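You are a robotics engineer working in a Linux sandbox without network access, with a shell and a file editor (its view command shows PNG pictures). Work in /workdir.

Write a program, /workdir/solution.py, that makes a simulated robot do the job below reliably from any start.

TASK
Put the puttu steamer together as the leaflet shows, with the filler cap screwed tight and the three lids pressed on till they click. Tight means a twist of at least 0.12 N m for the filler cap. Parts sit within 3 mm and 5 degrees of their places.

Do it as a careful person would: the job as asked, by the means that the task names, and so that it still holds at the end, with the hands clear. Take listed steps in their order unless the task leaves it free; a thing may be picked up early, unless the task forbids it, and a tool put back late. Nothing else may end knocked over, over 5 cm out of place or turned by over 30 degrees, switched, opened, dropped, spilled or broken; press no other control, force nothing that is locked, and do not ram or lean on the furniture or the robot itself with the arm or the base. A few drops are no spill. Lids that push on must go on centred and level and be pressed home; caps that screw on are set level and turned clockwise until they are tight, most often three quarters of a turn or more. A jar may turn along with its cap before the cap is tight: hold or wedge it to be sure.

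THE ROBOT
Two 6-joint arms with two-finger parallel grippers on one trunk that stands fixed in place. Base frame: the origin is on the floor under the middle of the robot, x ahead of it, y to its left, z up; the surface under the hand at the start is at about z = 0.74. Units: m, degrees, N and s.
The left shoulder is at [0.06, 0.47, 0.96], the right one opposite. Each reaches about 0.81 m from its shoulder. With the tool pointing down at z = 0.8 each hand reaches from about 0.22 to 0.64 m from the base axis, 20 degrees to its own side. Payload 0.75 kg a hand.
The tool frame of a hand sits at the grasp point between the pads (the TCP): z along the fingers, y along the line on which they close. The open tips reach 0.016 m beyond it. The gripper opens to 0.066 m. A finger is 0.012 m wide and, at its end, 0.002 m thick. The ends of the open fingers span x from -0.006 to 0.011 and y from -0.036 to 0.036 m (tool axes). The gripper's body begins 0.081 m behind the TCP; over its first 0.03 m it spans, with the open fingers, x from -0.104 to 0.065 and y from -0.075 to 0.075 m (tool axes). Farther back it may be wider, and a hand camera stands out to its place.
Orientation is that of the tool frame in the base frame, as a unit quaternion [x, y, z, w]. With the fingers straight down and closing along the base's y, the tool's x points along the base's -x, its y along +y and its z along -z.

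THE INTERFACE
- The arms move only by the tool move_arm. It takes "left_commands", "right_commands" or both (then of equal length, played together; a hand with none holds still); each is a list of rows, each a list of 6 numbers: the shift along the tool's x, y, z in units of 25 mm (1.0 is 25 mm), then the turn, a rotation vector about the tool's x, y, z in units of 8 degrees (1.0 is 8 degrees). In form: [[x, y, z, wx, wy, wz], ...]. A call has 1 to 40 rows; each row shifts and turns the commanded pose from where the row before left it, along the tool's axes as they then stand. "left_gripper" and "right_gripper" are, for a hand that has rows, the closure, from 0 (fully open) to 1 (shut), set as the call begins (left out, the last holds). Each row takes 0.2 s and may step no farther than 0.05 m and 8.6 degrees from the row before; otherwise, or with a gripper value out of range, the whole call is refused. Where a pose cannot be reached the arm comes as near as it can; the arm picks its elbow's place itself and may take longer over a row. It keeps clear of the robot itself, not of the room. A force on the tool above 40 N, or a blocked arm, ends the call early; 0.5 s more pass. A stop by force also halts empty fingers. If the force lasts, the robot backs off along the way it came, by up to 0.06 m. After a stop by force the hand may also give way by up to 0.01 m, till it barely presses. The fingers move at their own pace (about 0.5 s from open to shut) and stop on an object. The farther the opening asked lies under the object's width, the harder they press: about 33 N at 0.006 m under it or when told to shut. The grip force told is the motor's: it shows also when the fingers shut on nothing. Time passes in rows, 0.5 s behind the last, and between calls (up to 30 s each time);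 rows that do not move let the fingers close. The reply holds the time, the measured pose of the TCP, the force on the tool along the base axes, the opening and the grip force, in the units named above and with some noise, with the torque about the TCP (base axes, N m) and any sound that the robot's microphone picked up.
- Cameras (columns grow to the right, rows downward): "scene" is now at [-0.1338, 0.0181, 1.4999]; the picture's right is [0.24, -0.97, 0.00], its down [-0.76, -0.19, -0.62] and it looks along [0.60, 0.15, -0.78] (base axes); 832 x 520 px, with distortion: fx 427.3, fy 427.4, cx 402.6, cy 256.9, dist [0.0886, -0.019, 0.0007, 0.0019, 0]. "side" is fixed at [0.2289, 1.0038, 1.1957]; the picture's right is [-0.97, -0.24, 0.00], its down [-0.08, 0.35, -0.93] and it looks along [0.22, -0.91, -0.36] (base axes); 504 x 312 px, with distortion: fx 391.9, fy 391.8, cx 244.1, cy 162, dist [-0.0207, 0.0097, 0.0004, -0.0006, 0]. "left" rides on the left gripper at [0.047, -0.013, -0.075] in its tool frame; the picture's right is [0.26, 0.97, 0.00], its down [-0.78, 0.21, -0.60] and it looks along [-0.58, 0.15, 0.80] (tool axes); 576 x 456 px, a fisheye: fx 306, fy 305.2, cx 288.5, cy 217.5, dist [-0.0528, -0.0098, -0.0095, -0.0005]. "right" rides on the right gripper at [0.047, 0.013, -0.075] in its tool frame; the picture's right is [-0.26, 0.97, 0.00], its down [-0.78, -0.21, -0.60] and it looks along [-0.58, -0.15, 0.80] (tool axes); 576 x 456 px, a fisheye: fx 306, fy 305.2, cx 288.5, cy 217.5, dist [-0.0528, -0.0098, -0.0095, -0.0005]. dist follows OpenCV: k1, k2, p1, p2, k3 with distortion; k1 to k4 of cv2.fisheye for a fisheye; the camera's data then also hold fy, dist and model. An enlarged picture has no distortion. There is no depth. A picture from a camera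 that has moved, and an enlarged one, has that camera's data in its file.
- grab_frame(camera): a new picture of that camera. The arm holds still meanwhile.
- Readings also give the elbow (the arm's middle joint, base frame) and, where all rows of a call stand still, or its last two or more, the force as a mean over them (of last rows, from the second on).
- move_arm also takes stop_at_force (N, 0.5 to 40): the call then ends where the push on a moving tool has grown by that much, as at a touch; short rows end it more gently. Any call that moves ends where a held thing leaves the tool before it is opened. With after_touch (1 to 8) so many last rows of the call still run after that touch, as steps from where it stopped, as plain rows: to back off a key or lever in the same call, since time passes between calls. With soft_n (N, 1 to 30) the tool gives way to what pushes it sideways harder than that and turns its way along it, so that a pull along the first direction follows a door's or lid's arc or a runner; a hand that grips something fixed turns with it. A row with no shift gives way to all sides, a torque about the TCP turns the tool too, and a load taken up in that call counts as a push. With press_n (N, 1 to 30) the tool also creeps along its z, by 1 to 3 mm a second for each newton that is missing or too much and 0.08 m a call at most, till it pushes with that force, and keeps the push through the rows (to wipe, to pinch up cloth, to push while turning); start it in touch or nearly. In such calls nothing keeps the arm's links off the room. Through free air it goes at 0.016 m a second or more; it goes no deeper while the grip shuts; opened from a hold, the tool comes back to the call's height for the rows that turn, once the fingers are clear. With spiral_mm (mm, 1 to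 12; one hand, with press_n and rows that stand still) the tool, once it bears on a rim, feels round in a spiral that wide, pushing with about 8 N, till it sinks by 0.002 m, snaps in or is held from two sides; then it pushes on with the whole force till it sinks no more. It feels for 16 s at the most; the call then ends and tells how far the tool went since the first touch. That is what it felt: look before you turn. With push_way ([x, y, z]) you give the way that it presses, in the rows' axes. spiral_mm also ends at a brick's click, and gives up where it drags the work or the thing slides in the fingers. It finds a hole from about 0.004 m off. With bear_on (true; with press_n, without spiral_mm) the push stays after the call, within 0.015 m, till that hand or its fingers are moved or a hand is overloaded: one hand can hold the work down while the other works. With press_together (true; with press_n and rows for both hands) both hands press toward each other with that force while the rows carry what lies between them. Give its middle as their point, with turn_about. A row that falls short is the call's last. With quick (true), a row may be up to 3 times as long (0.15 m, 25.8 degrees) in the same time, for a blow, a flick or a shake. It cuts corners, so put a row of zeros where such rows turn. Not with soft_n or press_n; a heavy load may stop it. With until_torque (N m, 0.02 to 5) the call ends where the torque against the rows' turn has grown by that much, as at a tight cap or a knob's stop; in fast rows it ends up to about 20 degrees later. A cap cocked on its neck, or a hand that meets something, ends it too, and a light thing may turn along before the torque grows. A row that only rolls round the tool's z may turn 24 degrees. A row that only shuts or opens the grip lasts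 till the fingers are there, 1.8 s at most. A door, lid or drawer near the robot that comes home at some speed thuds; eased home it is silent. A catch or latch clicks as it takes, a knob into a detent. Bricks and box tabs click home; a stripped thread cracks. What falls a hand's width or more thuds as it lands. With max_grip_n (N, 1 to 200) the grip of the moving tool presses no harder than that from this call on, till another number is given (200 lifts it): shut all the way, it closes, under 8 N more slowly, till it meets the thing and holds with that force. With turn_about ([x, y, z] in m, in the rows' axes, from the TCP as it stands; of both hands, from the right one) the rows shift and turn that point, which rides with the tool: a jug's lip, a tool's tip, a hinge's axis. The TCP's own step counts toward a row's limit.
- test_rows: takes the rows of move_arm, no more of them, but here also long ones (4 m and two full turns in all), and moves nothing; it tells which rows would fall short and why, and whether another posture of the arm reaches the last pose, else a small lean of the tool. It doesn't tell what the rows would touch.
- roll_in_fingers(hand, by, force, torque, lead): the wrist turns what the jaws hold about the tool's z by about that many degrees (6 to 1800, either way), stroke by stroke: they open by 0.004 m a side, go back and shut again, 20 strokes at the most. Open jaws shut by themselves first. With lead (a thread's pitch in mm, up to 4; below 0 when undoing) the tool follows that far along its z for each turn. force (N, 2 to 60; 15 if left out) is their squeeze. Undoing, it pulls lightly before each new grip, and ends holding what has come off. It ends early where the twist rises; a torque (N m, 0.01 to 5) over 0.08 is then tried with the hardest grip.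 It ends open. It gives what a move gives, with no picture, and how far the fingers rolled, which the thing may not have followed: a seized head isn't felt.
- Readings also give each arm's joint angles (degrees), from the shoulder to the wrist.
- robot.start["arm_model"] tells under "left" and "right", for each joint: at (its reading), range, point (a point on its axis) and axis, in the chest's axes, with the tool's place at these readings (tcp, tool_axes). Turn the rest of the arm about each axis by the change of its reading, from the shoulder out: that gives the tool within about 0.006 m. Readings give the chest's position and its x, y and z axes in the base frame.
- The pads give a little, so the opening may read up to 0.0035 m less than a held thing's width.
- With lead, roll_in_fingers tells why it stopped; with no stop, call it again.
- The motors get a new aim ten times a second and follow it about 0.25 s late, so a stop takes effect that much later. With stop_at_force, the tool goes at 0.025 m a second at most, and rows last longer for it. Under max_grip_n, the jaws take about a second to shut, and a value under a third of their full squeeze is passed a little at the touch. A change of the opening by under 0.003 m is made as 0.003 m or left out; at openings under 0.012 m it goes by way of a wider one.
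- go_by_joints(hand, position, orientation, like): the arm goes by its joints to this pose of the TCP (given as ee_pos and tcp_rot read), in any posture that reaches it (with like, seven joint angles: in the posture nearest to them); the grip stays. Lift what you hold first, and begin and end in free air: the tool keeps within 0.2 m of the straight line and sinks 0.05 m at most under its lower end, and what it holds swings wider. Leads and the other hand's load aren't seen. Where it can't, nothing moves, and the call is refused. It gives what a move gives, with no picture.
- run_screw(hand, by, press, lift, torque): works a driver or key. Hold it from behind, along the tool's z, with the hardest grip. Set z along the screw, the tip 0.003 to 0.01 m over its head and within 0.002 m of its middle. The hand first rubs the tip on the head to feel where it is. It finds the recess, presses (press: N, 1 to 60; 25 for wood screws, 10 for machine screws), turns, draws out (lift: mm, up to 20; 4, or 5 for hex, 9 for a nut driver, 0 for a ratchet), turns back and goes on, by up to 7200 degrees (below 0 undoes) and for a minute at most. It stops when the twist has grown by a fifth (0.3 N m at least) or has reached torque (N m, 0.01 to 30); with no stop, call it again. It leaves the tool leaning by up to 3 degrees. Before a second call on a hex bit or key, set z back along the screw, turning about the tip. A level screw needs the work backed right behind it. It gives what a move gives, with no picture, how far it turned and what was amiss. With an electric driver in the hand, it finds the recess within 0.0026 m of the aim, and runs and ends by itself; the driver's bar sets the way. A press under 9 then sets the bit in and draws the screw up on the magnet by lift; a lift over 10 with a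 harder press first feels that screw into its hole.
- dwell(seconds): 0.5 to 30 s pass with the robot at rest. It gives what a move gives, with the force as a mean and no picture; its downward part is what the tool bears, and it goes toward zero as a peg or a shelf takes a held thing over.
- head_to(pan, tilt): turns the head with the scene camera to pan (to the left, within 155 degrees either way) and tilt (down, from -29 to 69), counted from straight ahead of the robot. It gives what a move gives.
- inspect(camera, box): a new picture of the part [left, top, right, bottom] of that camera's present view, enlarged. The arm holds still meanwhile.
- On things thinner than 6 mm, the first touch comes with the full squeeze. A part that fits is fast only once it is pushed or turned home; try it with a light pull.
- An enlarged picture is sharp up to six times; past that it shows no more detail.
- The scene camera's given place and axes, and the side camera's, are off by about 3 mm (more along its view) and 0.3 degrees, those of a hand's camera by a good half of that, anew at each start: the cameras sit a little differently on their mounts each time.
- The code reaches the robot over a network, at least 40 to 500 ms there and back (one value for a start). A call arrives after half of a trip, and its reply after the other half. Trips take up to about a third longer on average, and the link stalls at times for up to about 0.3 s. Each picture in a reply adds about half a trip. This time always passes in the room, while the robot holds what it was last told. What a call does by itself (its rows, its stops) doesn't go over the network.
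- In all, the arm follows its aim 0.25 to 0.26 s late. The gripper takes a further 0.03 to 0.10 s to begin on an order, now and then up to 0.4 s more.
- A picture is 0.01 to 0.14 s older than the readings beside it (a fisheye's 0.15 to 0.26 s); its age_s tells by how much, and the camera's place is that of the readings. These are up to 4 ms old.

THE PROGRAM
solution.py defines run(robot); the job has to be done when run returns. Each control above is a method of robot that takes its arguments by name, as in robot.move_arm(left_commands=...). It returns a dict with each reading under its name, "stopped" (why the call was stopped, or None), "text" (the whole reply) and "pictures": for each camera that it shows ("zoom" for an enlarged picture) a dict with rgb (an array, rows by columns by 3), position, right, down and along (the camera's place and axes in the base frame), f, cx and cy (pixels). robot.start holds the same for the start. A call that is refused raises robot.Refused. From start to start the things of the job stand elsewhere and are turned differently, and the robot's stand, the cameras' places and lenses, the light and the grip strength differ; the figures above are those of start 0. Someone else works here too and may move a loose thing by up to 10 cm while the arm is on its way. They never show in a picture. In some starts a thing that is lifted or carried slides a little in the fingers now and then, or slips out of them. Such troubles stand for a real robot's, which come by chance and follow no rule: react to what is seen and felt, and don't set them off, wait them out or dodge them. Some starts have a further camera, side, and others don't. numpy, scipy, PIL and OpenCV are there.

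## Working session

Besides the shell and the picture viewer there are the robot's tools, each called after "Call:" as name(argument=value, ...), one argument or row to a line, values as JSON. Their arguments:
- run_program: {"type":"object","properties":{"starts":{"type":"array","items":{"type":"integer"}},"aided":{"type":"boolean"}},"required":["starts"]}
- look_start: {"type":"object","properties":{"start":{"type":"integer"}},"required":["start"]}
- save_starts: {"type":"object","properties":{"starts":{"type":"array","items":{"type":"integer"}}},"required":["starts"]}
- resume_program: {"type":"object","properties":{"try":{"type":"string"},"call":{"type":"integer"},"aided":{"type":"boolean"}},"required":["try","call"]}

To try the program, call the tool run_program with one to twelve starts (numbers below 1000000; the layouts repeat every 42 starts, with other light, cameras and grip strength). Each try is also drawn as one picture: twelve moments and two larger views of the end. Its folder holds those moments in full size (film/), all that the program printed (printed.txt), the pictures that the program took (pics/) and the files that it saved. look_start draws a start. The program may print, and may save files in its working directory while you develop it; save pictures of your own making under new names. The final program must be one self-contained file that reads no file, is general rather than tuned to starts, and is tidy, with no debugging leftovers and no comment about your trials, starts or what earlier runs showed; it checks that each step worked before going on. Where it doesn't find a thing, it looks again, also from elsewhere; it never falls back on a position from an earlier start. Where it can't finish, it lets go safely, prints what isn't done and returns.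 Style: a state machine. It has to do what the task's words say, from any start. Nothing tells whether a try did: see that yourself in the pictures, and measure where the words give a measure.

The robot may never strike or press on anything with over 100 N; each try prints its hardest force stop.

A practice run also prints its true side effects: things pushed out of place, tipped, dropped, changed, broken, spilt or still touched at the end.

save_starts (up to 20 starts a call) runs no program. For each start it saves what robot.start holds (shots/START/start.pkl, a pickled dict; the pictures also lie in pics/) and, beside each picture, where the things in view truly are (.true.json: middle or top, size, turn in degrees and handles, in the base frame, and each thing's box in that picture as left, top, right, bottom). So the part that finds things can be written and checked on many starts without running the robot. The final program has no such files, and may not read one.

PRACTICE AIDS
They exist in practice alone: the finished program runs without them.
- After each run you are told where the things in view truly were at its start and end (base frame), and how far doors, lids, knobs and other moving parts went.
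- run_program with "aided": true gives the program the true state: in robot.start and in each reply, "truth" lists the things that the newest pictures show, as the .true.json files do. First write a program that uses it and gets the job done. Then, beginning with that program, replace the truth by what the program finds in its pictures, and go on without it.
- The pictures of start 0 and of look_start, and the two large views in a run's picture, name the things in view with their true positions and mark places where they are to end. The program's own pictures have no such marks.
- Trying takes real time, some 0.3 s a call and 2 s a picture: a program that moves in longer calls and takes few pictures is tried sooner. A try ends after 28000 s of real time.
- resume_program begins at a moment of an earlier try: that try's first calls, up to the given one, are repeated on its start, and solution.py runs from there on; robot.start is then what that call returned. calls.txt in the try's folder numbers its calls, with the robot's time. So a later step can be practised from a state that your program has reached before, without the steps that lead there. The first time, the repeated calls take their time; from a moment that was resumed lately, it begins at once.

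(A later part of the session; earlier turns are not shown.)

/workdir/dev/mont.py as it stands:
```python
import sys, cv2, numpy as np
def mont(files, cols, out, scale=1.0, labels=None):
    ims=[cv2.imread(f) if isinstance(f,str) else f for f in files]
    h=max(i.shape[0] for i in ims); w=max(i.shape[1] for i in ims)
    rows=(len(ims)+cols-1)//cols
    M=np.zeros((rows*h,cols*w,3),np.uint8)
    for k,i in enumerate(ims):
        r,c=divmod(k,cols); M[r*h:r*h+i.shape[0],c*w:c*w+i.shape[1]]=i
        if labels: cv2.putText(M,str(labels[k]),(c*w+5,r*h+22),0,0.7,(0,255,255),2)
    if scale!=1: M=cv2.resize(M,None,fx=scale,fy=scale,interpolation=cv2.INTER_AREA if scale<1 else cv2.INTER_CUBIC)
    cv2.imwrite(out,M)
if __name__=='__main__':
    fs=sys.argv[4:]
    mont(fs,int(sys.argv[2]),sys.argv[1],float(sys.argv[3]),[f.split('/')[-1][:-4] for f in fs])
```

```bash
cd /workdir; sed -n 1,330p src/70_job.py
```

```text
# ---------------------------------------------------------------- the job

LEAFLET = [("plate", 0), ("cap", 0)] + [(kind, n) for kind in ("ring", "tube", "sleeve", "sieve", "lid") for n in range(3)]

# Where each kind sits: on what, how high on it, how high above that it first meets something, from how high above
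# it the hand may let it slide the rest of the way, and how closely it has to be aimed (mm).
SEATS = {
    "plate": ("pot", 78, 7, 0, 1.1),
    "cap": ("plate", 36.5, 8, 0, 0.7),
    "ring": ("plate", 10, 20.4, 21, 1.5),
    "tube": ("plate", 17, 13.4, 0, 1.5),
    "sleeve": ("tube", 45, 105, 60, 1.5),
    "sieve": ("tube", 13.4, 136.6, 45, 1.0),
    "lid": ("tube", 143, 7, 0, 1.2),
}
FASTENED = "cap", "lid"
EASY_REACH = 0.565  # from the shoulder to the pot, for the cap to be turned with the fingers straight down
TIGHT = 0.22  # N m as read: 0.12, the wrist's friction and a margin
PATIENCE = 6  # troubles with one step


def tool_pose(arm, way, reach, height, lean=0.0, roll=0.0):
    """A tool pose by direction, distance from the shoulder, height, lean and roll, as for the left arm (degrees)."""
    way, lean, roll = np.radians([way * arm.side, lean, roll * arm.side])
    return pose(np.r_[arm.shoulder[:2], height] + reach * heading(way), spin(2, way) @ spin(1, np.pi - lean) @ spin(2, roll))


def sits(part, seat):
    return norm(part.pos - seat_pose(seat)[:3, 3]) < 0.003 and angle_between(part.axis, seat.holder.axis) < 4


class Job:
    """A state machine: each state does one thing, checks it and returns the next state."""

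    def __init__(self, robot):
        self.robot, self.scene = robot, Scene(robot)
        self.planner = Planner(self.scene)
        self.fitted, self.troubles = {}, Counter()
        self.arm = self.step = self.part = self.seat = self.way = self.planned_hold = None
        self.board_area = self.nozzles = None
        self.strokes, self.resists = 0, False

    def run(self, state=None):
        state = state or self.survey
        while state:
            note("state", self, state)
            try:
                state = state()
            except (Trouble, self.robot.Refused) as trouble:
                print(f"{state.__name__}: {trouble}")
                note("TROUBLE", trouble)
                self.troubles[self.step] += 1
                self.planner.failed += [self.way.q[-1]] if self.way else []
                state = getattr(trouble, "remedy", None) or self.recover
                if self.giving_up:
                    state = self.recover if self.troubles[self.step] <= PATIENCE + 3 else None
        print("Not done: " + ", ".join(f"{kind} {n + 1}" for kind, n in self.todo) if self.todo else "The steamer is put together.")

    @property
    def giving_up(self):
        return self.troubles[self.step] > PATIENCE

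    @property
    def todo(self):
        return [step for step in LEAFLET if self.fitted.get(step) not in self.scene.parts]

    # -- moves

    def travel(self, arm, goal):
        if not arm.sure:
            arm.take_over()
        arm.parked = False
        way, room = self.planner.route(arm, goal)
        arm.follow(way, 0.18 if arm.load else 0.28, room=room)

    def park(self, arm):
        if not arm.parked:
            self.travel(arm, arm.solve(tool_pose(arm, 25, 0.27, 1.07, 0, 60)))
            arm.parked = True

    def rise(self, height, speed=0.07):
        """Go straight up, or back along the fingers where the arm is too short for that."""
        arm = self.arm
        goals = shifted(arm.T, np.array([height * UP, 0.6 * height * (UP - arm.T[:3, 2]), -height * arm.T[:3, 2]]))
        arm.follow(arm.lines(goals[within_range(arm.solve(goals), 1).argmax()]), speed)

    def lower_to(self, height, speed):
        """Lower the held part along the axis of its seat; tells by how much it fell short."""
        self.arm.follow(self.arm.lines(self.tool_over_seat(height)), speed, free=False)
        note("lower", height / MM, self.offset / MM, self.arm.force)
        return self.offset[2] - height

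    def close_on(self, tool):
        """Shut the fingers on the part with the tool at that pose."""
        arm, part, grip = self.arm, self.part, GRIPS[self.part.kind]
        arm.settle(np.zeros(3), tool[:3, 3], *{"ring": (0.0013, 0.0016), "cap": (0.0011, 0.003), "lid": (0.0012, 0.003)}.get(part.kind, (0.0016, 0.005)))
        arm.shut(grip.force)
        note("grasp", part.kind, arm.gap, twist_between(tool, arm.T))
        if not self.gripping():
            raise Trouble(f"the fingers closed to {arm.gap / MM:.0f} mm on the {part.kind}")
        T = presented(part)[0]
        astray = apply(inverse(arm.T) @ T, grip.height * MM * UP)[1] - hold_for(part.kind, 0)[1, 3]
        part.put(arm, shifted(T, -astray * arm.T[:3, 1]), spread(1.5, 1.5))
        arm.load = part

    def let_go(self, T):
        """Open the fingers; the part then lies at about T."""
        arm, part, holder = self.arm, self.part, self.seat.holder
        if part.kind in FASTENED:
            arm.relax()
        arm.open_to(min(OPEN, (GRIPS[part.kind].width + (24 if part.kind == "ring" else 10)) * MM))
        arm.load = None
        part.put(holder, T, spread(1.5, (1.2, 1.2, 3)) if self.mounting else STANDING)
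        self.jostle()

    def jostle(self):
        """What bears the part may have been pushed a little."""
        for bearer in self.seat.holder.stack if self.mounting else ():
            bearer.loosen(spread((0.7, 0.7, 0.05), (0.1, 0.1, 0.7)))

    # -- measures

    @property
    def mounting(self):
        return self.seat.holder is not self.scene.board

    @property
    def hold(self):
        return inverse(self.arm.T) @ self.part.T

    @property
    def offset(self):
        return apply(inverse(seat_pose(self.seat)), self.part.pos)

    @property
    def threaded(self):
        """Whether the part is the cap and has come down on its thread, so that it must not be lifted."""
        return self.part.kind == "cap" and self.mounting and norm(self.offset[:2]) < 0.01 and self.offset[2] < 0.0068

    def gripping(self):
        width = GRIPS[self.part.kind].width
        return max(width - 5, 0.4 * width) < self.arm.gap / MM < width + 2.5

    def clicked(self):
        return self.part.kind == "lid" and self.mounting and ("snap" in self.arm.heard or "click" in self.arm.heard)

    def look(self, **options):
        return self.scene.look([self.part] + [self.seat.holder] * self.mounting, self.arm, **options)

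    def tool_over_seat(self, height):
        """The tool's pose with the held part that high above its seat."""
        return shifted(seat_pose(self.seat) @ pose(rot=spin(2, self.way.yaw)), height * UP) @ inverse(self.hold)

    def hook_poses(self):
        tools = self.planner.hooking(self.arm, self.part, self.hold, self.seat, self.tool_over_seat(self.seat.stroke), 0)[1]
        if tools is None:
            raise Trouble(f"no room to hook the {self.part.kind} on")
        return tools

    def caught_poses(self):
        """How the part may lie if it was caught on its way down to the seat."""
        seat, kind = seat_pose(self.seat), self.part.kind
        if kind == "ring":
            return [seat @ pose((10 * UP - 1.5 * high) * MM, turn(np.radians(22) * np.cross(high, UP)))
                    for high in heading(np.radians(np.arange(0, 360, 20)))]
        return [shifted(seat, height * UP) for height in np.arange(0.006, self.seat.stroke + 0.003, 0.006)]

    def slid_poses(self):
        """How the held part may lie if it has turned between the pads or sunk."""
        pads = self.arm.T @ pose(UP * GRIPS[self.part.kind].pad * MM)
        return [shifted(pads @ pose(rot=spin(1, np.radians(turned))) @ inverse(pads) @ self.part.T, -sunk * MM * UP)
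                for sunk in (0, 7, 14) for turned in (0, 7, -7, 14, -14, 22, -22, 31, -31)][1:]

    def seat_for(self, kind, n):
        holder, height, *lengths = SEATS[kind]
        holder = self.scene.all("pot")[0] if holder == "pot" else self.fitted[holder, n * (holder == "tube")]
        offset, yaws = height * UP, ANY_YAW
        inward = inverse(holder.T)[:3] @ np.r_[self.scene.left.shoulder, 1]
        if kind == "plate":
            yaws = np.arctan2(inward[1], inward[0]) + np.radians(np.add.outer([0, 120, 240], [-8, 0, 8]).ravel())
        elif kind in ("ring", "tube"):
            self.nozzles = self.nozzles or sorted(NOZZLES, key=lambda nozzle: nozzle @ inward)
            offset = offset + self.nozzles[n]
        return Seat(holder, offset, *np.multiply(lengths, MM), yaws)

    def pot_too_far(self):
        return norm((self.scene.all("pot")[0].pos - self.scene.left.shoulder)[:2]) - EASY_REACH

    # -- states

    def survey(self):
        """Put the arms aside, find the parts, and learn from them where the hands truly are."""
        scene = self.scene
        for arm in scene.arms:
            self.park(arm)
        scene.aim_head()
        scene.find(scene.tiles())
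        if not scene.all("pot"):
            raise Trouble("the pot is not to be seen")
        for arm, way in ((scene.right, -42), (scene.left, -25)):
            for turned, reach, height, lean, roll in ((0, 0.42, 1.02, 0, 0), (-12, 0.52, 1.0, 28, 150), (8, 0.4, 0.98, 0, 80)):
                self.travel(arm, arm.solve(tool_pose(arm, way + turned, reach, height, lean, roll)))
                scene.look([], arm)
            if arm is scene.right:
                self.park(arm)
        standing = np.array([part.pos[:2] for part in scene.parts if abs(part.pos[2] - scene.board.pos[2]) < 0.003])
        self.board_area = cv2.convexHull(standing.astype(np.float32))
        return self.choose

    def review(self):
        """Put the arms aside and take stock."""
        for arm in self.scene.arms:
            self.park(arm)
        self.scene.review()
        self.fitted = {step: part for step, part in self.fitted.items() if part in self.scene.parts}
        if not (self.arm and self.arm.load):
            unchecked = self.part in self.scene.parts and self.part not in self.fitted.values() and self.part.kind not in FASTENED
            return self.check if unchecked and self.mounting and self.part.parent is self.seat.holder else self.choose
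        return self.carry if self.todo[0] == self.step and self.seat.holder in self.scene.parts else self.set_down

    def choose(self):
        """Take up the leaflet's next step: pick a part for it, and have it handed on if it is out of reach."""
        scene = self.scene
        if self.giving_up or not self.todo:
            return self.finish
        if self.board_area is None:
            return self.survey
        if scene.doubted:
            return self.review
        kind, n = self.step = self.todo[0]
        if not scene.all("pot"):
            raise Trouble("the pot is not to be seen")
        seat = self.seat_for(kind, n)
        loose = sorted((part for part in scene.all(kind) if part not in self.fitted.values()),
                       key=lambda part: norm(part.pos - scene.left.shoulder))
        loose = [part for part in loose if part.parent is not scene.board] or loose
        if not loose:
            raise Trouble(f"no {kind} is to be seen")
        if kind not in FASTENED and sits(loose[0], seat):
            self.fitted[self.step] = loose[0]
            return self.choose
        plans = []
        for part in loose:
            plan = self.planner.transfer(scene.left, part, seat)
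            if plan:
                plans.append((plan[0], scene.left, part, seat, plan[1]))
                if plan[1].cost < 1:
                    break
        if min([plan[4].cost for plan in plans], default=np.inf) > 2.5:
            for part in loose:
                relay = self.relay(scene.right, part, seat) or not plans and self.relay(scene.left, part, seat)
                if relay:
                    plans.append(relay)
                    break
        if not plans:
            self.part, self.seat = loose[0], seat
            if kind == "ring" and self.part.parent is seat.holder:
                return self.tamp
            raise Trouble(f"no way to bring a {kind} to its place", self.make_room)
        note("plans", [(round(float(p[0]), 1), p[1].name, p[2].pos, p[4].lean) for p in plans])
        _, self.arm, self.part, self.seat, self.way = min(plans, key=lambda plan: plan[0])
        return self.approach

    def free_spots(self, arm, part, shunned=None):
        """Free places on the board for an arm to stand a part, those first where the left arm can take it well."""
        scene = self.scene
        grid = np.array([(x, y, scene.board.pos[2]) for x, y in itertools.product(*(np.arange(*ends, 0.015) for ends in WORK_AREA))
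                         if cv2.pointPolygonTest(self.board_area, (x, y), True) > 0.012])
        others = [other for other in scene.parts if other is not part]
        room = np.min([norm((grid - other.pos)[:, :2]) - RADIUS[other.kind] * MM for other in others], 0) - RADIUS[part.kind] * MM
        shade = np.max([other.skin[:, 2].max() - grid[:, 2] - norm((grid - other.pos)[:, :2]) for other in others], 0)
        costs = np.maximum(norm(grid - scene.left.shoulder) - 0.56, 0) + np.maximum(norm(grid - arm.shoulder) - 0.6, 0) \
            + 2 * np.maximum(0.05 - room, 0) + np.maximum(shade, 0) + np.where(room > 0.012, 0, np.inf)
        if shunned:
            costs += 3 * np.maximum(0.14 - norm(grid - shunned.pos), 0)
        places = []
        for k in np.argsort(costs):
            if len(places) < 10 and np.isfinite(costs[k]) and all(norm(grid[k] - other) > 0.025 for other in places):
                places.append(grid[k])
        return [Seat(scene.board, apply(inverse(scene.board.T), place) / MM, 0.003, 0, 0.005, ANY_YAW) for place in places]

    def relay(self, arm, part, seat):
        """A plan for an arm to stand a part where the left arm can take it well."""
        planner, left, was, best = self.planner, self.scene.left, part.local, None
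        if norm((part.pos - arm.shoulder)[:2]) > norm((part.pos - left.shoulder)[:2]) + 0.06:
            return None
        for tried, spot in enumerate(self.free_spots(arm, part)):
            if best and tried >= 3:
                break
            first = planner.transfer(arm, part, spot)
            part.local = pose(spot.offset * MM)
            second = first and planner.transfer(left, part, seat)
            part.local = was
            if second and (not best or second[0] + 0.3 * first[0] + 2 < best[0]):
                best = second[0] + 0.3 * first[0] + 2, arm, part, spot, first[1]
        return best

    def make_room(self):
        """Stand the loose part that most hems in the wanted one somewhere else."""
        scene, wanted = self.scene, self.part
        loose = [part for part in scene.parts if part.parent is scene.board and part.kind != "pot" and part is not wanted]

        def still_hemmed_in(without):
            scene.parts.remove(without)
            ways = any(self.planner.ways_to_take(arm, wanted, lean) for arm in scene.arms for lean in GRIPS[wanted.kind].leans)
            scene.parts.append(without)
            return not ways

        for part in sorted(sorted(loose, key=lambda part: norm(part.pos - wanted.pos) - part.extent)[:4], key=still_hemmed_in):
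            for arm in sorted(scene.arms, key=lambda arm: norm(part.pos - arm.shoulder)):
                for spot in self.free_spots(arm, part, wanted):
                    plan = self.planner.transfer(arm, part, spot)
                    if plan:
                        self.arm, self.part, self.seat, self.way = arm, part, spot, plan[1]
                        return self.approach
        return self.review

    def approach(self):
        """Bring the open hand over the part and see exactly where that is."""
        arm, part = self.arm, self.part
        for other in self.scene.arms:
            if other is not arm:
                self.park(other)
        arm.set_opening(GRIPS[part.kind].opening * MM)
        self.travel(arm, self.way.q[-1])
        part.loosen(spread((1, 1, 0.1), 0.05))
        if not self.scene.look([part], arm, head=False):
            self.scene.doubted.add(part)
            raise Trouble(f"the {part.kind} is not where it was")
        if self.scene.doubted and self.troubles[self.step] < 2:
```

```bash
cd /workdir; sed -n 330,604p src/70_job.py; cat dev/tail.py dev/off.py dev/b.sh dev/build.py
```

```text
        if self.scene.doubted and self.troubles[self.step] < 2:
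            raise Trouble("something has been moved")
        return self.regrip if self.threaded else self.grasp

    def grasp(self):
        arm, part = self.arm, self.part
        tool = presented(part)[0] @ pose(rot=spin(2, self.way.yaw)) @ inverse(hold_for(part.kind, self.way.lean))
        arm.follow(arm.lines(shifted(tool, (hover(tool, part.top) - 0.012) * UP), shifted(tool, 0.0005 * UP)), 0.045)
        if norm(arm.pos - tool[:3, 3]) > 0.007:
            raise Trouble(f"the fingers don't get round the {part.kind}")
        self.close_on(tool)
        self.rise(HOVER, 0.05)
        return self.carry

    def carry(self):
        arm = self.arm
        ways = self.planner.ways_to_seat(arm, self.part, self.hold, self.seat)
        if not ways:
            raise Trouble(f"no way to seat the {self.part.kind}", self.set_down)
        self.planned_hold = self.hold
        roll = -2.4 if self.part.kind == "cap" else arm.q[5]
        self.way = min(ways, key=lambda way: way.cost + ((way.q[0, 5] - roll) / 2) ** 2)
        note("way", self.way.cost, np.degrees(self.way.q[0]), self.way.short)
        self.travel(arm, self.way.q[-1])
        return self.align

    def align(self):
        """See how the part lies in the hand and against its seat, and bring it just over that."""
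        arm, part, seat = self.arm, self.part, self.seat
        part.loosen(spread(1.0, 1.0))
        hooked = self.mounting and part.kind in HOOKS
        for _ in range(1 + (seat.within < 0.8 * MM)):
            before = self.offset
            if not self.gripping():
                raise Trouble(f"the {part.kind} has left the fingers")
            if not self.look() and not self.look(else_at=self.slid_poses()):
                self.scene.doubted |= set(getattr(seat.holder, "stack", ()))
                raise Trouble(f"the {part.kind} is not seen in the hand over its place")
            note("seen", before / MM, self.offset / MM, angle_between(part.axis, UP), twist_between(self.planned_hold, self.hold) * np.repeat([1000, 57.3], 3))
            if norm(apply(self.hold, SKIN[part.kind]) - apply(self.planned_hold, SKIN[part.kind])).max() > 0.012 \
                    or norm(self.offset[:2]) > 0.025:
                return self.carry
            poised = self.hook_poses()[0] if hooked else \
                arm.tool(arm.solve(self.tool_over_seat(seat.stroke)) - np.eye(6)[1] * 0.005 / self.reach)
            if norm(poised[:3, 3] - arm.pos) > 0.003:
                arm.follow(arm.lines(poised), 0.03)
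            part.loosen(spread(0.3, 0.3))
        foot = self.hold[:3, 3]
        arm.settle(foot, apply(poised, foot), seat.within, 3.3 * seat.within)
        return self.hook if hooked else self.enter if self.mounting else self.lower

    def hook(self):
        arm, part = self.arm, self.part
        for k, tool in enumerate(self.hook_poses()[1:]):
            arm.follow(arm.lines(tool), 0.02, free=False)
            note("hook", self.offset / MM - self.seat.stroke / MM * UP, twist_between(tool, arm.T) * np.repeat([1000, 57.3], 3), arm.force)
        self.jostle()
        if part.kind == "ring":  # the finger inside it can't pass the nozzle, so it is let go just below the top
            for beyond in (0.001, 0.002, 0.003):
                short = self.offset[2] - self.seat.stroke + 0.0025
                if short > 0:
                    arm.dip((short + beyond) / self.reach)
                    note("dip", self.offset / MM - self.seat.stroke / MM * UP, arm.force)
            return self.release
        if self.offset[2] > self.seat.stroke - 0.002:
            raise Trouble(f"the {part.kind} doesn't go on")
        return self.press if part.kind == "lid" else self.lower

    @property
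    def reach(self):
        return norm((self.part.pos - self.arm.shoulder)[:2])

    def enter(self):
        """Let the part down past the first rim that it has to clear."""
        arm, part, seat = self.arm, self.part, self.seat
        for depth in (self.offset[2] - seat.stroke + 0.005, 0.003):
            if self.offset[2] > seat.stroke - 0.0022:
                arm.dip(depth / self.reach)
                note("enter", seat.stroke / MM, self.offset / MM, arm.force)
        self.jostle()
        if part.kind == "cap":
            return self.start_thread
        if self.offset[2] > seat.stroke - 0.002:
            raise Trouble(f"the {part.kind} doesn't go in")
        return self.lower

    def lower(self):
        end = self.way.short or -0.002
        for length in (0.02, 0.04):
            if self.offset[2] > end + length + 0.012 and self.lower_to(self.offset[2] - length, 0.035) > 0.008:
                raise Trouble(f"the {self.part.kind} sticks")
        if self.lower_to(end, 0.03) > 0.008:
            raise Trouble(f"the {self.part.kind} doesn't go down")
        return self.draw_near if self.part.kind == "plate" and self.mounting and self.pot_too_far() > 0.006 else self.release

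    def draw_near(self):
        """Pull the pot closer, by the plate that now sits in it."""
        arm, pot, far = self.arm, self.seat.holder, self.pot_too_far()
        others = [part for part in self.scene.parts if part not in (pot, self.part)]
        ways = spin(2, np.radians([0, 15, -15, 30, -30, 45, -45])) @ unit((arm.shoulder - pot.pos) * (1, 1, 0))
        ways *= max(min(far, 0.04), far - 0.012)
        room = np.minimum(self.planner.distance(pot.skin + ways[:, None], others), 0.012)
        before = self.part.pos
        arm.follow(arm.lines(shifted(self.tool_over_seat(-0.002), ways[room.argmax()])), 0.02, free=False)
        pot.put(pot.parent, shifted(pot.T, (self.part.pos - before) * (1, 1, 0)), STANDING)
        return self.release

    def start_thread(self):
        """Give the cap a first small turn and see that it has come down on the thread."""
        arm = self.arm
        self.strokes, self.resists, upright = 0, False, angle_between(arm.T[:3, 2], -UP) < 4
        arm.send([arm.pressing(arm.q, 3)] * 3)
        if upright and self.offset[2] > 0.006:
            arm.roll_to(min(np.degrees(arm.aim[5]) + 60, 165), 10)
        if self.offset[2] > 0.006:
            arm.pause(2)
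            self.part.loosen(spread(1, 1))
            if not (self.look() and self.threaded):
                raise Trouble("the cap doesn't take the thread")
        return self.screw if upright else self.regrip

    def screw(self):
        """Turn the cap as far as the wrist goes, or till it resists."""
        arm = self.arm
        self.strokes += 1
        if self.strokes > 9:
            raise Trouble("the cap doesn't get tight")
        arm.send([arm.pressing(arm.q, 3)] * 3)
        self.resists = self.resists or bool(arm.roll_to(140, 10, until_torque=0.08)["stopped"]) or arm.torque[2] > 0.12
        note("stroke", self.resists, np.degrees(arm.q[5]), self.offset / MM, arm.torque, arm.force)
        if not self.gripping():
            raise Trouble("the cap has left the fingers")
        return self.tighten if self.resists else self.regrip

    def tighten(self):
        """Bear down on the cap, which keeps the plate from turning along, and twist it till it is tight."""
        arm, plate, felt = self.arm, self.seat.holder, [0.0]
        arm.send([arm.aim + arm.pressing(arm.q, 19) - arm.pressing(arm.q, 3)] * 4)
        plate.loosen(spread((1, 1, 0), (0, 0, 6)))
        plate.parent.loosen(spread((2, 2, 0), 0))
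        while np.degrees(arm.aim[5]) < 168 and len(felt) <= 14:
            arm.roll_to(np.degrees(arm.aim[5]) + 4, 4)
            felt.append(arm.torque[2])
            note("tighten", np.degrees(arm.q[5]), self.offset / MM, arm.torque, arm.force)
            if np.mean(sorted(felt)[-2:]) > TIGHT:
                return self.release
        self.resists = len(felt) <= 14 or np.mean(felt) > 0.1
        return self.regrip

    def regrip(self):
        """Let go of the cap, turn the wrist back and take it again."""
        arm, part, target = self.arm, self.part, seat_pose(self.seat)
        self.let_go(shifted(target, UP * np.clip(self.offset[2], 0, 0.005)))

        def upright(roll):
            return np.r_[arm.solve(pose(part.pos, target[:3, :3]) @ inverse(hold_for("cap", 0)))[:5], roll]

        if angle_between(arm.T[:3, 2], -UP) > 4:
            arm.follow(arm.lines(arm.tool(upright(arm.q[5]))), 0.05)
        arm.roll_to(-165, 22)
        arm.pause(1)
        if not self.look(head=False):
            self.scene.doubted.add(part)
            raise Trouble("the cap is not seen on the neck")
        note("regrip", self.offset / MM)
        goal = upright(arm.q[5])
        arm.follow([goal[None]], 0.02)
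        self.close_on(arm.tool(goal))
        return self.screw

    def press(self):
        """Push the lid straight down, harder and harder, till it clicks."""
        arm = self.arm
        for force in (6, 12, 17, 21, 25, 29, 33):
            arm.send([arm.pressing(arm.solve(self.tool_over_seat(self.offset[2])), force)] * 4)
            note("press", force, self.offset / MM, arm.force, arm.heard)
            if self.clicked():
                return self.release
        raise Trouble("the lid doesn't click")

    def release(self):
        part, seat = self.part, self.seat
        target, back = seat_pose(seat), seat.stroke + 0.6 * HOVER - self.offset[2]
        self.let_go(pose(target[:3, 3], swing(part.axis, target[:3, 2]) @ part.T[:3, :3]))
        self.rise(max(back, hover(self.arm.T, part.top)))
        return self.check if self.mounting else self.choose

    def check(self):
        """See that the part sits in its place."""
        part, seat = self.part, self.seat
        if part.kind in FASTENED and not self.giving_up:  # felt tight or heard to click, so not to be taken again
            self.fitted[self.step] = part
        if not self.look(least=0.72, else_at=self.caught_poses()):
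            self.scene.doubted.add(part)
            raise Trouble(f"the {part.kind} is not seen in its place")
        note("CHECK", part.kind, self.offset / MM, angle_between(part.axis, seat.holder.axis))
        if not sits(part, seat):
            hung = part.kind == "ring" and norm(self.offset[:2]) < 0.004 and self.troubles[self.step] % 3 < 2
            raise Trouble(f"the {part.kind} doesn't sit in its place", self.tamp if hung else self.choose)
        self.fitted[self.step] = part
        return self.choose

    def tamp(self):
        """Free a ring that hangs askew on its nozzle: with the fingers shut, wipe its high side down and outward."""
        arm, part, target = self.scene.left, self.part, seat_pose(self.seat)
        self.arm, high = arm, unit(-part.axis * (1, 1, 0))
        edge = (part.at(HEIGHT["ring"]) + RADIUS["ring"] * MM * swing(UP, part.axis) @ high - target[:3, 3]) @ high
        start = max(edge - 0.0004, 0.0233)
        path = target[:3, 3] + np.array([(start, 0.016), (start, 0.006), (0.0262, -0.003), (0.0262, -0.007)]) @ (high, UP) + self.seat.stroke * UP
        over = pose(path[0], np.column_stack([np.cross(high, UP), high, UP]))

        def check(q):
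            wide = self.planner.clearance(arm, q, 0, met=part.stack + self.scene.all("cap"))[0].min()
            return (crowding(wide) + abs(q[0, 5] - arm.q[5]) / 2 if wide > 0.003 else np.inf), 0.0

        for lean in (0, 15, -15, 30, -30):
            ways = self.planner.ways(arm, over, pose(FINGERTIPS, spin(1, np.radians(lean) - np.pi)), np.array([0, np.pi]), np.array([-0.023, 0, 0.025]), check)
            if ways:
                break
        else:
            raise Trouble("no way to push the ring down")
        arm.set_opening(0)
        self.travel(arm, ways[0].q[-1])
        self.look(head=False)
        tools = shifted(arm.tool(ways[0].q[1]), path - path[0] + seat_pose(self.seat)[:3, 3] - target[:3, 3])
        arm.follow(arm.lines(tools[0]), 0.03)
        arm.settle(FINGERTIPS, apply(tools[0], FINGERTIPS), 0.001, 0.005)
        arm.follow(arm.lines(*tools[1:]), 0.02, free=False)
        note("tamp", start / MM, twist_between(tools[-1], arm.T)[:3] / MM, arm.force)
        part.put(self.seat.holder, seat_pose(self.seat), part.slack)
        self.jostle()
        arm.follow(arm.lines(shifted(arm.T, 0.004 * high + 0.01 * UP), shifted(arm.T, 0.004 * high + 0.045 * UP)), 0.05)
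        arm.open_to(0.03)
        return self.check

    def recover(self):
        """After any trouble: back off, and go on with what is still in the hand or else take stock."""
        arm, part = self.arm, self.part
        if arm and arm.load:
            arm.pause(3)
            near = norm(self.offset[:2]) < 0.02
            if self.clicked():
                return self.release
            if self.gripping() and self.threaded:
                return self.release if self.giving_up else self.regrip
            if self.gripping():
                self.rise(max(0.01, near * (self.seat.stroke + 0.6 * HOVER - self.offset[2])))
                if self.giving_up or self.troubles[self.step] % 3 == 0:
                    return self.set_down
                return self.review if self.scene.doubted else self.carry
            self.scene.lose(part)
            arm.load = None
        if arm and not arm.parked:
            arm.open_to(GRIPS[part.kind].opening * MM)
            self.rise(0.055)
        return self.review

    def set_down(self):
        """Stand the held part on the board, to take it afresh."""
        for spot in self.free_spots(self.arm, self.part):
            if self.planner.ways_to_seat(self.arm, self.part, self.hold, spot):
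                self.seat = spot
                return self.carry
        raise Trouble(f"no place to stand the {self.part.kind}")

    def finish(self):
        """Take the hands away and see that everything still is in its place."""
        for arm in self.scene.arms:
            self.park(arm)
        if not self.todo and not self.scene.look([self.fitted["tube", n] for n in range(3)]):
            raise Trouble("the steamer doesn't look right", self.review)


def run(robot):
    Job(robot).run()
import pickle, time, os
np.set_printoptions(precision=2, suppress=True, linewidth=200)
class Proxy:
    def __init__(s, robot, n=0): s.r, s.n, s.start, s.Refused, s.t = robot, n, robot.start, robot.Refused, 0
    def __getattr__(s, name):
        if name.startswith('__'): raise AttributeError(name)
        def f(**k):
            s.n += 1; r = getattr(s.r, name)(**k); s.t = r.get('t', s.t); s.last = r
            if r.get('truth'): s.truth = r['truth']
            for line in r['text'].splitlines():
                if any(w in line.lower() for w in ('sound', 'hear', 'click', 'thud', 'crack')): note('HEARD', line)
            if r.get('stopped'): note('STOPPED', r['stopped'])
            return r
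        return f
class P(pickle.Pickler):
    def persistent_id(s, o): return 'robot' if isinstance(o, Proxy) else ('c', o.__name__) if isinstance(o, type) and globals().get(o.__name__) is o and o.__module__ == Job.__module__ else None
class U(pickle.Unpickler):
    def persistent_load(s, i): return ROBOT if i == 'robot' else globals()[i[1]]
def overlay(view, fit):
    im = view.rgb[..., ::-1].copy(); im[view.free == 0] = im[view.free == 0] * 0.7 + np.array([40, 0, 0])
    for trace, hit in fit.hits:
        if trace.view is view:
            for (u, v), h in zip(np.round(trace.uv).astype(int), hit): im[v, u] = (0, 255, 0) if h else (0, 0, 255)
    return im
def note(tag, *a):
    log = open('log.txt', 'a'); head = f'{ROBOT.n:4d} {ROBOT.t:6.1f}'
    if tag == 'state':
        job, st = a; a = (st.__name__, job.todo[:1], job.arm and job.arm.name, f'cpu {time.process_time():.0f} wall {time.time() - T0:.0f}')
        os.makedirs('st', exist_ok=True); ov = job.scene.overview
        if ov is not None: ov.rgb = ov.image = ov.smooth = ov.free = None
        with open(f'st/{ROBOT.n}.pkl', 'wb') as f: P(f).dump((job, st.__name__))
    if tag == 'look':
        fit, focus, good, lvl = a; os.makedirs('ov', exist_ok=True); out = []
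        for k, v in enumerate(fit.views):
            cv2.imwrite(f'ov/{ROBOT.n:04d}_{k}{'abcd'[lvl]}.jpg', overlay(v, fit), [cv2.IMWRITE_JPEG_QUALITY, 93])
            out.append('%.2f/%d' % fit.match(None, v) + ''.join(' %s %.2f/%d' % ((p.kind,) + fit.match(p, v)) for p in focus))
        a = (good, lvl, ' | '.join(out), 'u %.1f' % norm(fit.u), 'low:' + ','.join('%s %.2f/%d' % ((p.kind,) + fit.match(p)) for p in fit.parts if fit.match(p)[0] < .6 and fit.match(p)[1] > 25))
    if tag == 'grasp': a = a[:2] + (a[2] * np.repeat([1000, 57.3], 3),)
    if tag == 'confirm': a = (a[0], a[1] * 1000, '%.2f/%d' % a[2])
    print(head, tag, *[round(x, 4) if isinstance(x, float) else x for x in a], file=log)
def run(robot):
    global ROBOT, T0
    T0 = time.time(); ROBOT = Proxy(robot)
    LEAFLET[:] = [s for s in LEAFLET if s[0] not in SKIP and s not in SKIP]
    if RESUME:
        ROBOT.n = RESUME[1]; job, name = U(open(f'/workdir/runs/{RESUME[0]}/st/{RESUME[1]}.pkl', 'rb')).load()
        job.troubles.clear()
        job.run(getattr(job, RESUME[2] if len(RESUME) > 2 else name.lstrip("_")))
    else:
        job = Job(ROBOT)
        job.run()
    note('state', job, job.review)
    print('todo', job.todo[:1], len(job.todo), 'wall', round(time.time() - T0))
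import sys,pickle,glob,os,time
sys.path.insert(0,'/workdir/dev')
from mont import mont
for f in sorted(glob.glob('/workdir/src/*.py')): exec(compile(open(f).read(),f,'exec'))
exec(open('/workdir/dev/tail.py').read())
class Dummy:
    n=0;t=0;Refused=RuntimeError
ROBOT=Dummy(); T0=time.time()
def note(tag,*a):
    if tag not in('state',): print(tag,*a)
def load(run,n):
    return U(open(glob.glob(f'/workdir/runs/{run}*/st/{n}.pkl')[0],'rb')).load()[0]
import json
def pics_of(run):
    d=glob.glob(f'/workdir/runs/{run}*')[0]
    calls=[int(l.split()[0]) for l in open(d+'/calls.txt') if l.split() and l.split()[0].isdigit() and l.split()[-1] in ('grab_frame','inspect')]
    files=sorted((f for f in glob.glob(d+'/pics/*.png') if not os.path.basename(f).startswith('000')),key=lambda f:int(os.path.basename(f).split('_')[0]))
    return dict(zip(calls[-len(files):],files))
def pic(f):
    d=json.load(open(f[:-4]+'.json')); d['rgb']=cv2.imread(f)[...,::-1].copy(); return d
def replay(run,n):
    """job at state n; pictures are served from the run, in order"""
    job=load(run,n); files=[f for k,f in sorted(pics_of(run).items()) if k>n]
    def serve(**k):
        f=files.pop(0); return {'pictures':{f[:-4].split('_')[-1]:pic(f)}}
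    ROBOT.grab_frame=ROBOT.inspect=serve
    return job
_note=note
def note(tag,*a):
    if tag=='look':
        fit,focus,good,lvl=a
        mont([overlay(v,fit) for v in fit.views],2,'/workdir/tmp/m.png')
        print('look',good,lvl,' | '.join('%.2f/%d'%fit.match(None,v)+''.join(' %s %.2f/%d'%((p.kind,)+fit.match(p,v)) for p in focus) for v in fit.views))
    else: _note(tag,*a)
#!/bin/bash
# usage: b.sh 'RESUME=...' ['SKIP=...'] [extra files]
cd /workdir; printf 'RESUME=None; SKIP=()\n%s\n' "$1" > tmp/opt.py; shift; python3 dev/build.py dev/tail.py "$@" tmp/opt.py
import sys,glob
src=''.join(open(f).read() for f in sorted(glob.glob('/workdir/src/*.py'))).rstrip()+'\n'
for f in sys.argv[1:]: src+='\n\n'+open(f).read()
open('/workdir/solution.py','w').write(src)
compile(src,'s','exec'); print(len(src.splitlines()),'lines')
```

```bash
cd /workdir; for s in 53 58 59; do echo "=== $s"; grep -n "TROUBLE" runs/026_start$s/log.txt | head -12; done; L=runs/026_start53/log.txt; n=$(grep -n "sieve is not seen in its" $L | head -1 | cut -d: -f1); sed -n "$((n-45)),$((n+3))p" $L | grep -v "followed\|settle" | cut -c1-220
```

```text
=== 53
227: 160  316.9 TROUBLE the ring doesn't sit in its place
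240: 168  332.6 TROUBLE the ring doesn't sit in its place
259: 176  349.0 TROUBLE the ring doesn't sit in its place
619: 366  796.8 TROUBLE the sieve is not seen in its place
664: 402  868.2 TROUBLE the sieve sticks
679: 410  883.8 TROUBLE the sieve sticks
719: 433  938.0 TROUBLE the sieve sticks
734: 441  953.4 TROUBLE the sieve sticks
=== 58
194: 135  240.5 TROUBLE the ring doesn't sit in its place
221: 144  258.6 TROUBLE the ring doesn't sit in its place
246: 152  276.8 TROUBLE the ring doesn't sit in its place
284: 170  318.7 TROUBLE the ring is not where it was
344: 197  360.1 TROUBLE the ring doesn't sit in its place
708: 398  822.3 TROUBLE the sieve is not seen in its place
798: 429  878.1 TROUBLE the sieve is not seen in its place
800: 430  884.2 TROUBLE the left arm doesn't reach there
802: 431  885.0 TROUBLE the left arm doesn't reach there
804: 432  885.8 TROUBLE the left arm doesn't reach there
806: 433  886.5 TROUBLE the left arm doesn't reach there
808: 434  887.3 TROUBLE the left arm doesn't reach there
=== 59
593: 366  868.1 TROUBLE the sieve is not seen in its place
628: 379  882.5 TROUBLE the sieve is not seen in its place
663: 389  882.5 TROUBLE the sieve is not seen in its place
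698: 399  882.5 TROUBLE the sieve is not seen in its place
730: 421  955.0 TROUBLE the sieve sticks
 354  769.0 way 1.8991 [ -25.26   33.06   68.22  -18.14   53.05 -138.35] 0.018
 355  776.0 state align [('sieve', 0)] left cpu 85 wall 2891
 357  776.0 look True 0 0.92/255 sieve 0.00/0 tube 0.00/0 | 0.96/801 sieve 0.99/117 tube 0.97/77 u 2.3 low:
 357  776.0 seen [ -0.6   -0.23 153.82] [ -0.3    0.58 154.09] 0.7115 [-0.34 -0.71 -0.68  0.64  0.22  0.38]
 358  779.6 state enter [('sieve', 0)] left cpu 86 wall 2902
 359  782.2 enter 136.6 [  1.3   -1.91 127.54] [ 9.9 -5.3  2.7]
 359  782.2 state lower [('sieve', 0)] left cpu 86 wall 2911
 360  784.6 lower 107.5431 [  1.19  -0.58 108.15] [ 4.6 -2.4  0.8]
 361  787.5 lower 68.1524 [-0.08 -1.3  70.12] [ 2.7 -0.9  0.4]
 362  791.8 lower 18.0 [-0.55 -0.02 16.89] [ 4.4 -0.9  1.1]
 362  791.8 state release [('sieve', 0)] left cpu 86 wall 2948
 364  796.8 state check [('sieve', 0)] left cpu 86 wall 2959
 366  796.8 pose sieve 0.6522 19
 366  796.8 pose sieve 0.3548 23
 366  796.8 pose sieve 0.3692 40
 366  796.8 pose sieve 0.3343 43
 366  796.8 pose sieve 0.0829 49
 366  796.8 pose sieve 0.2101 53
 366  796.8 pose sieve 0.1946 57
 366  796.8 pose sieve 0.3128 61
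 366  796.8 pose sieve 0.3585 71
 366  796.8 pose sieve 0.3259 61
 366  796.8 pose sieve 0.2485 61
 366  796.8 pose sieve 0.3958 60
 366  796.8 pose sieve 0.5158 50
 366  796.8 pose sieve 0.4959 45
 366  796.8 pose sieve 0.5054 46
 366  796.8 pose sieve 0.5065 47
 366  796.8 pose sieve 0.5075 48
 366  796.8 pose sieve 0.5057 58
 366  796.8 pose sieve 0.3492 70
 366  796.8 pose sieve 0.196 77
 366  796.8 pose sieve 0.2263 82
 366  796.8 pose sieve 0.4676 94
 366  796.8 pose sieve 0.5614 134
 366  796.8 pose sieve 0.5341 144
 366  796.8 look False 0 0.91/346 sieve 0.40/16 tube 1.00/6 | 0.89/1300 sieve 0.37/111 tube 0.97/125 u 1.6 low:sieve 0.37/127
 366  796.8 look False 1 0.88/347 sieve 0.15/20 tube 1.00/6 | 0.89/1300 sieve 0.33/111 tube 0.98/125 u 1.8 low:sieve 0.31/131
 366  796.8 look False 3 0.88/345 sieve 0.39/33 tube 1.00/8 | 0.91/1294 sieve 0.60/112 tube 0.98/114 u 2.0 low:sieve 0.56/145
 366  796.8 TROUBLE the sieve is not seen in its place
 366  796.8 state recover [('sieve', 0)] left cpu 91 wall 2968
 368  806.4 state review [('sieve', 0)] left cpu 91 wall 2982
```

```bash
cd /workdir; ls runs/026_start53/ov | grep 0366; python3 dev/mont.py tmp/m.png 2 1 runs/026_start53/ov/0366_0a.jpg runs/026_start53/ov/0366_1a.jpg runs/026_start58/ov/0398_0a.jpg runs/026_start58/ov/0398_1a.jpg runs/026_start59/ov/0366_0a.jpg runs/026_start59/ov/0366_1a.jpg
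```

```text
0366_0a.jpg
0366_0b.jpg
0366_0d.jpg
0366_1a.jpg
0366_1b.jpg
0366_1d.jpg
```

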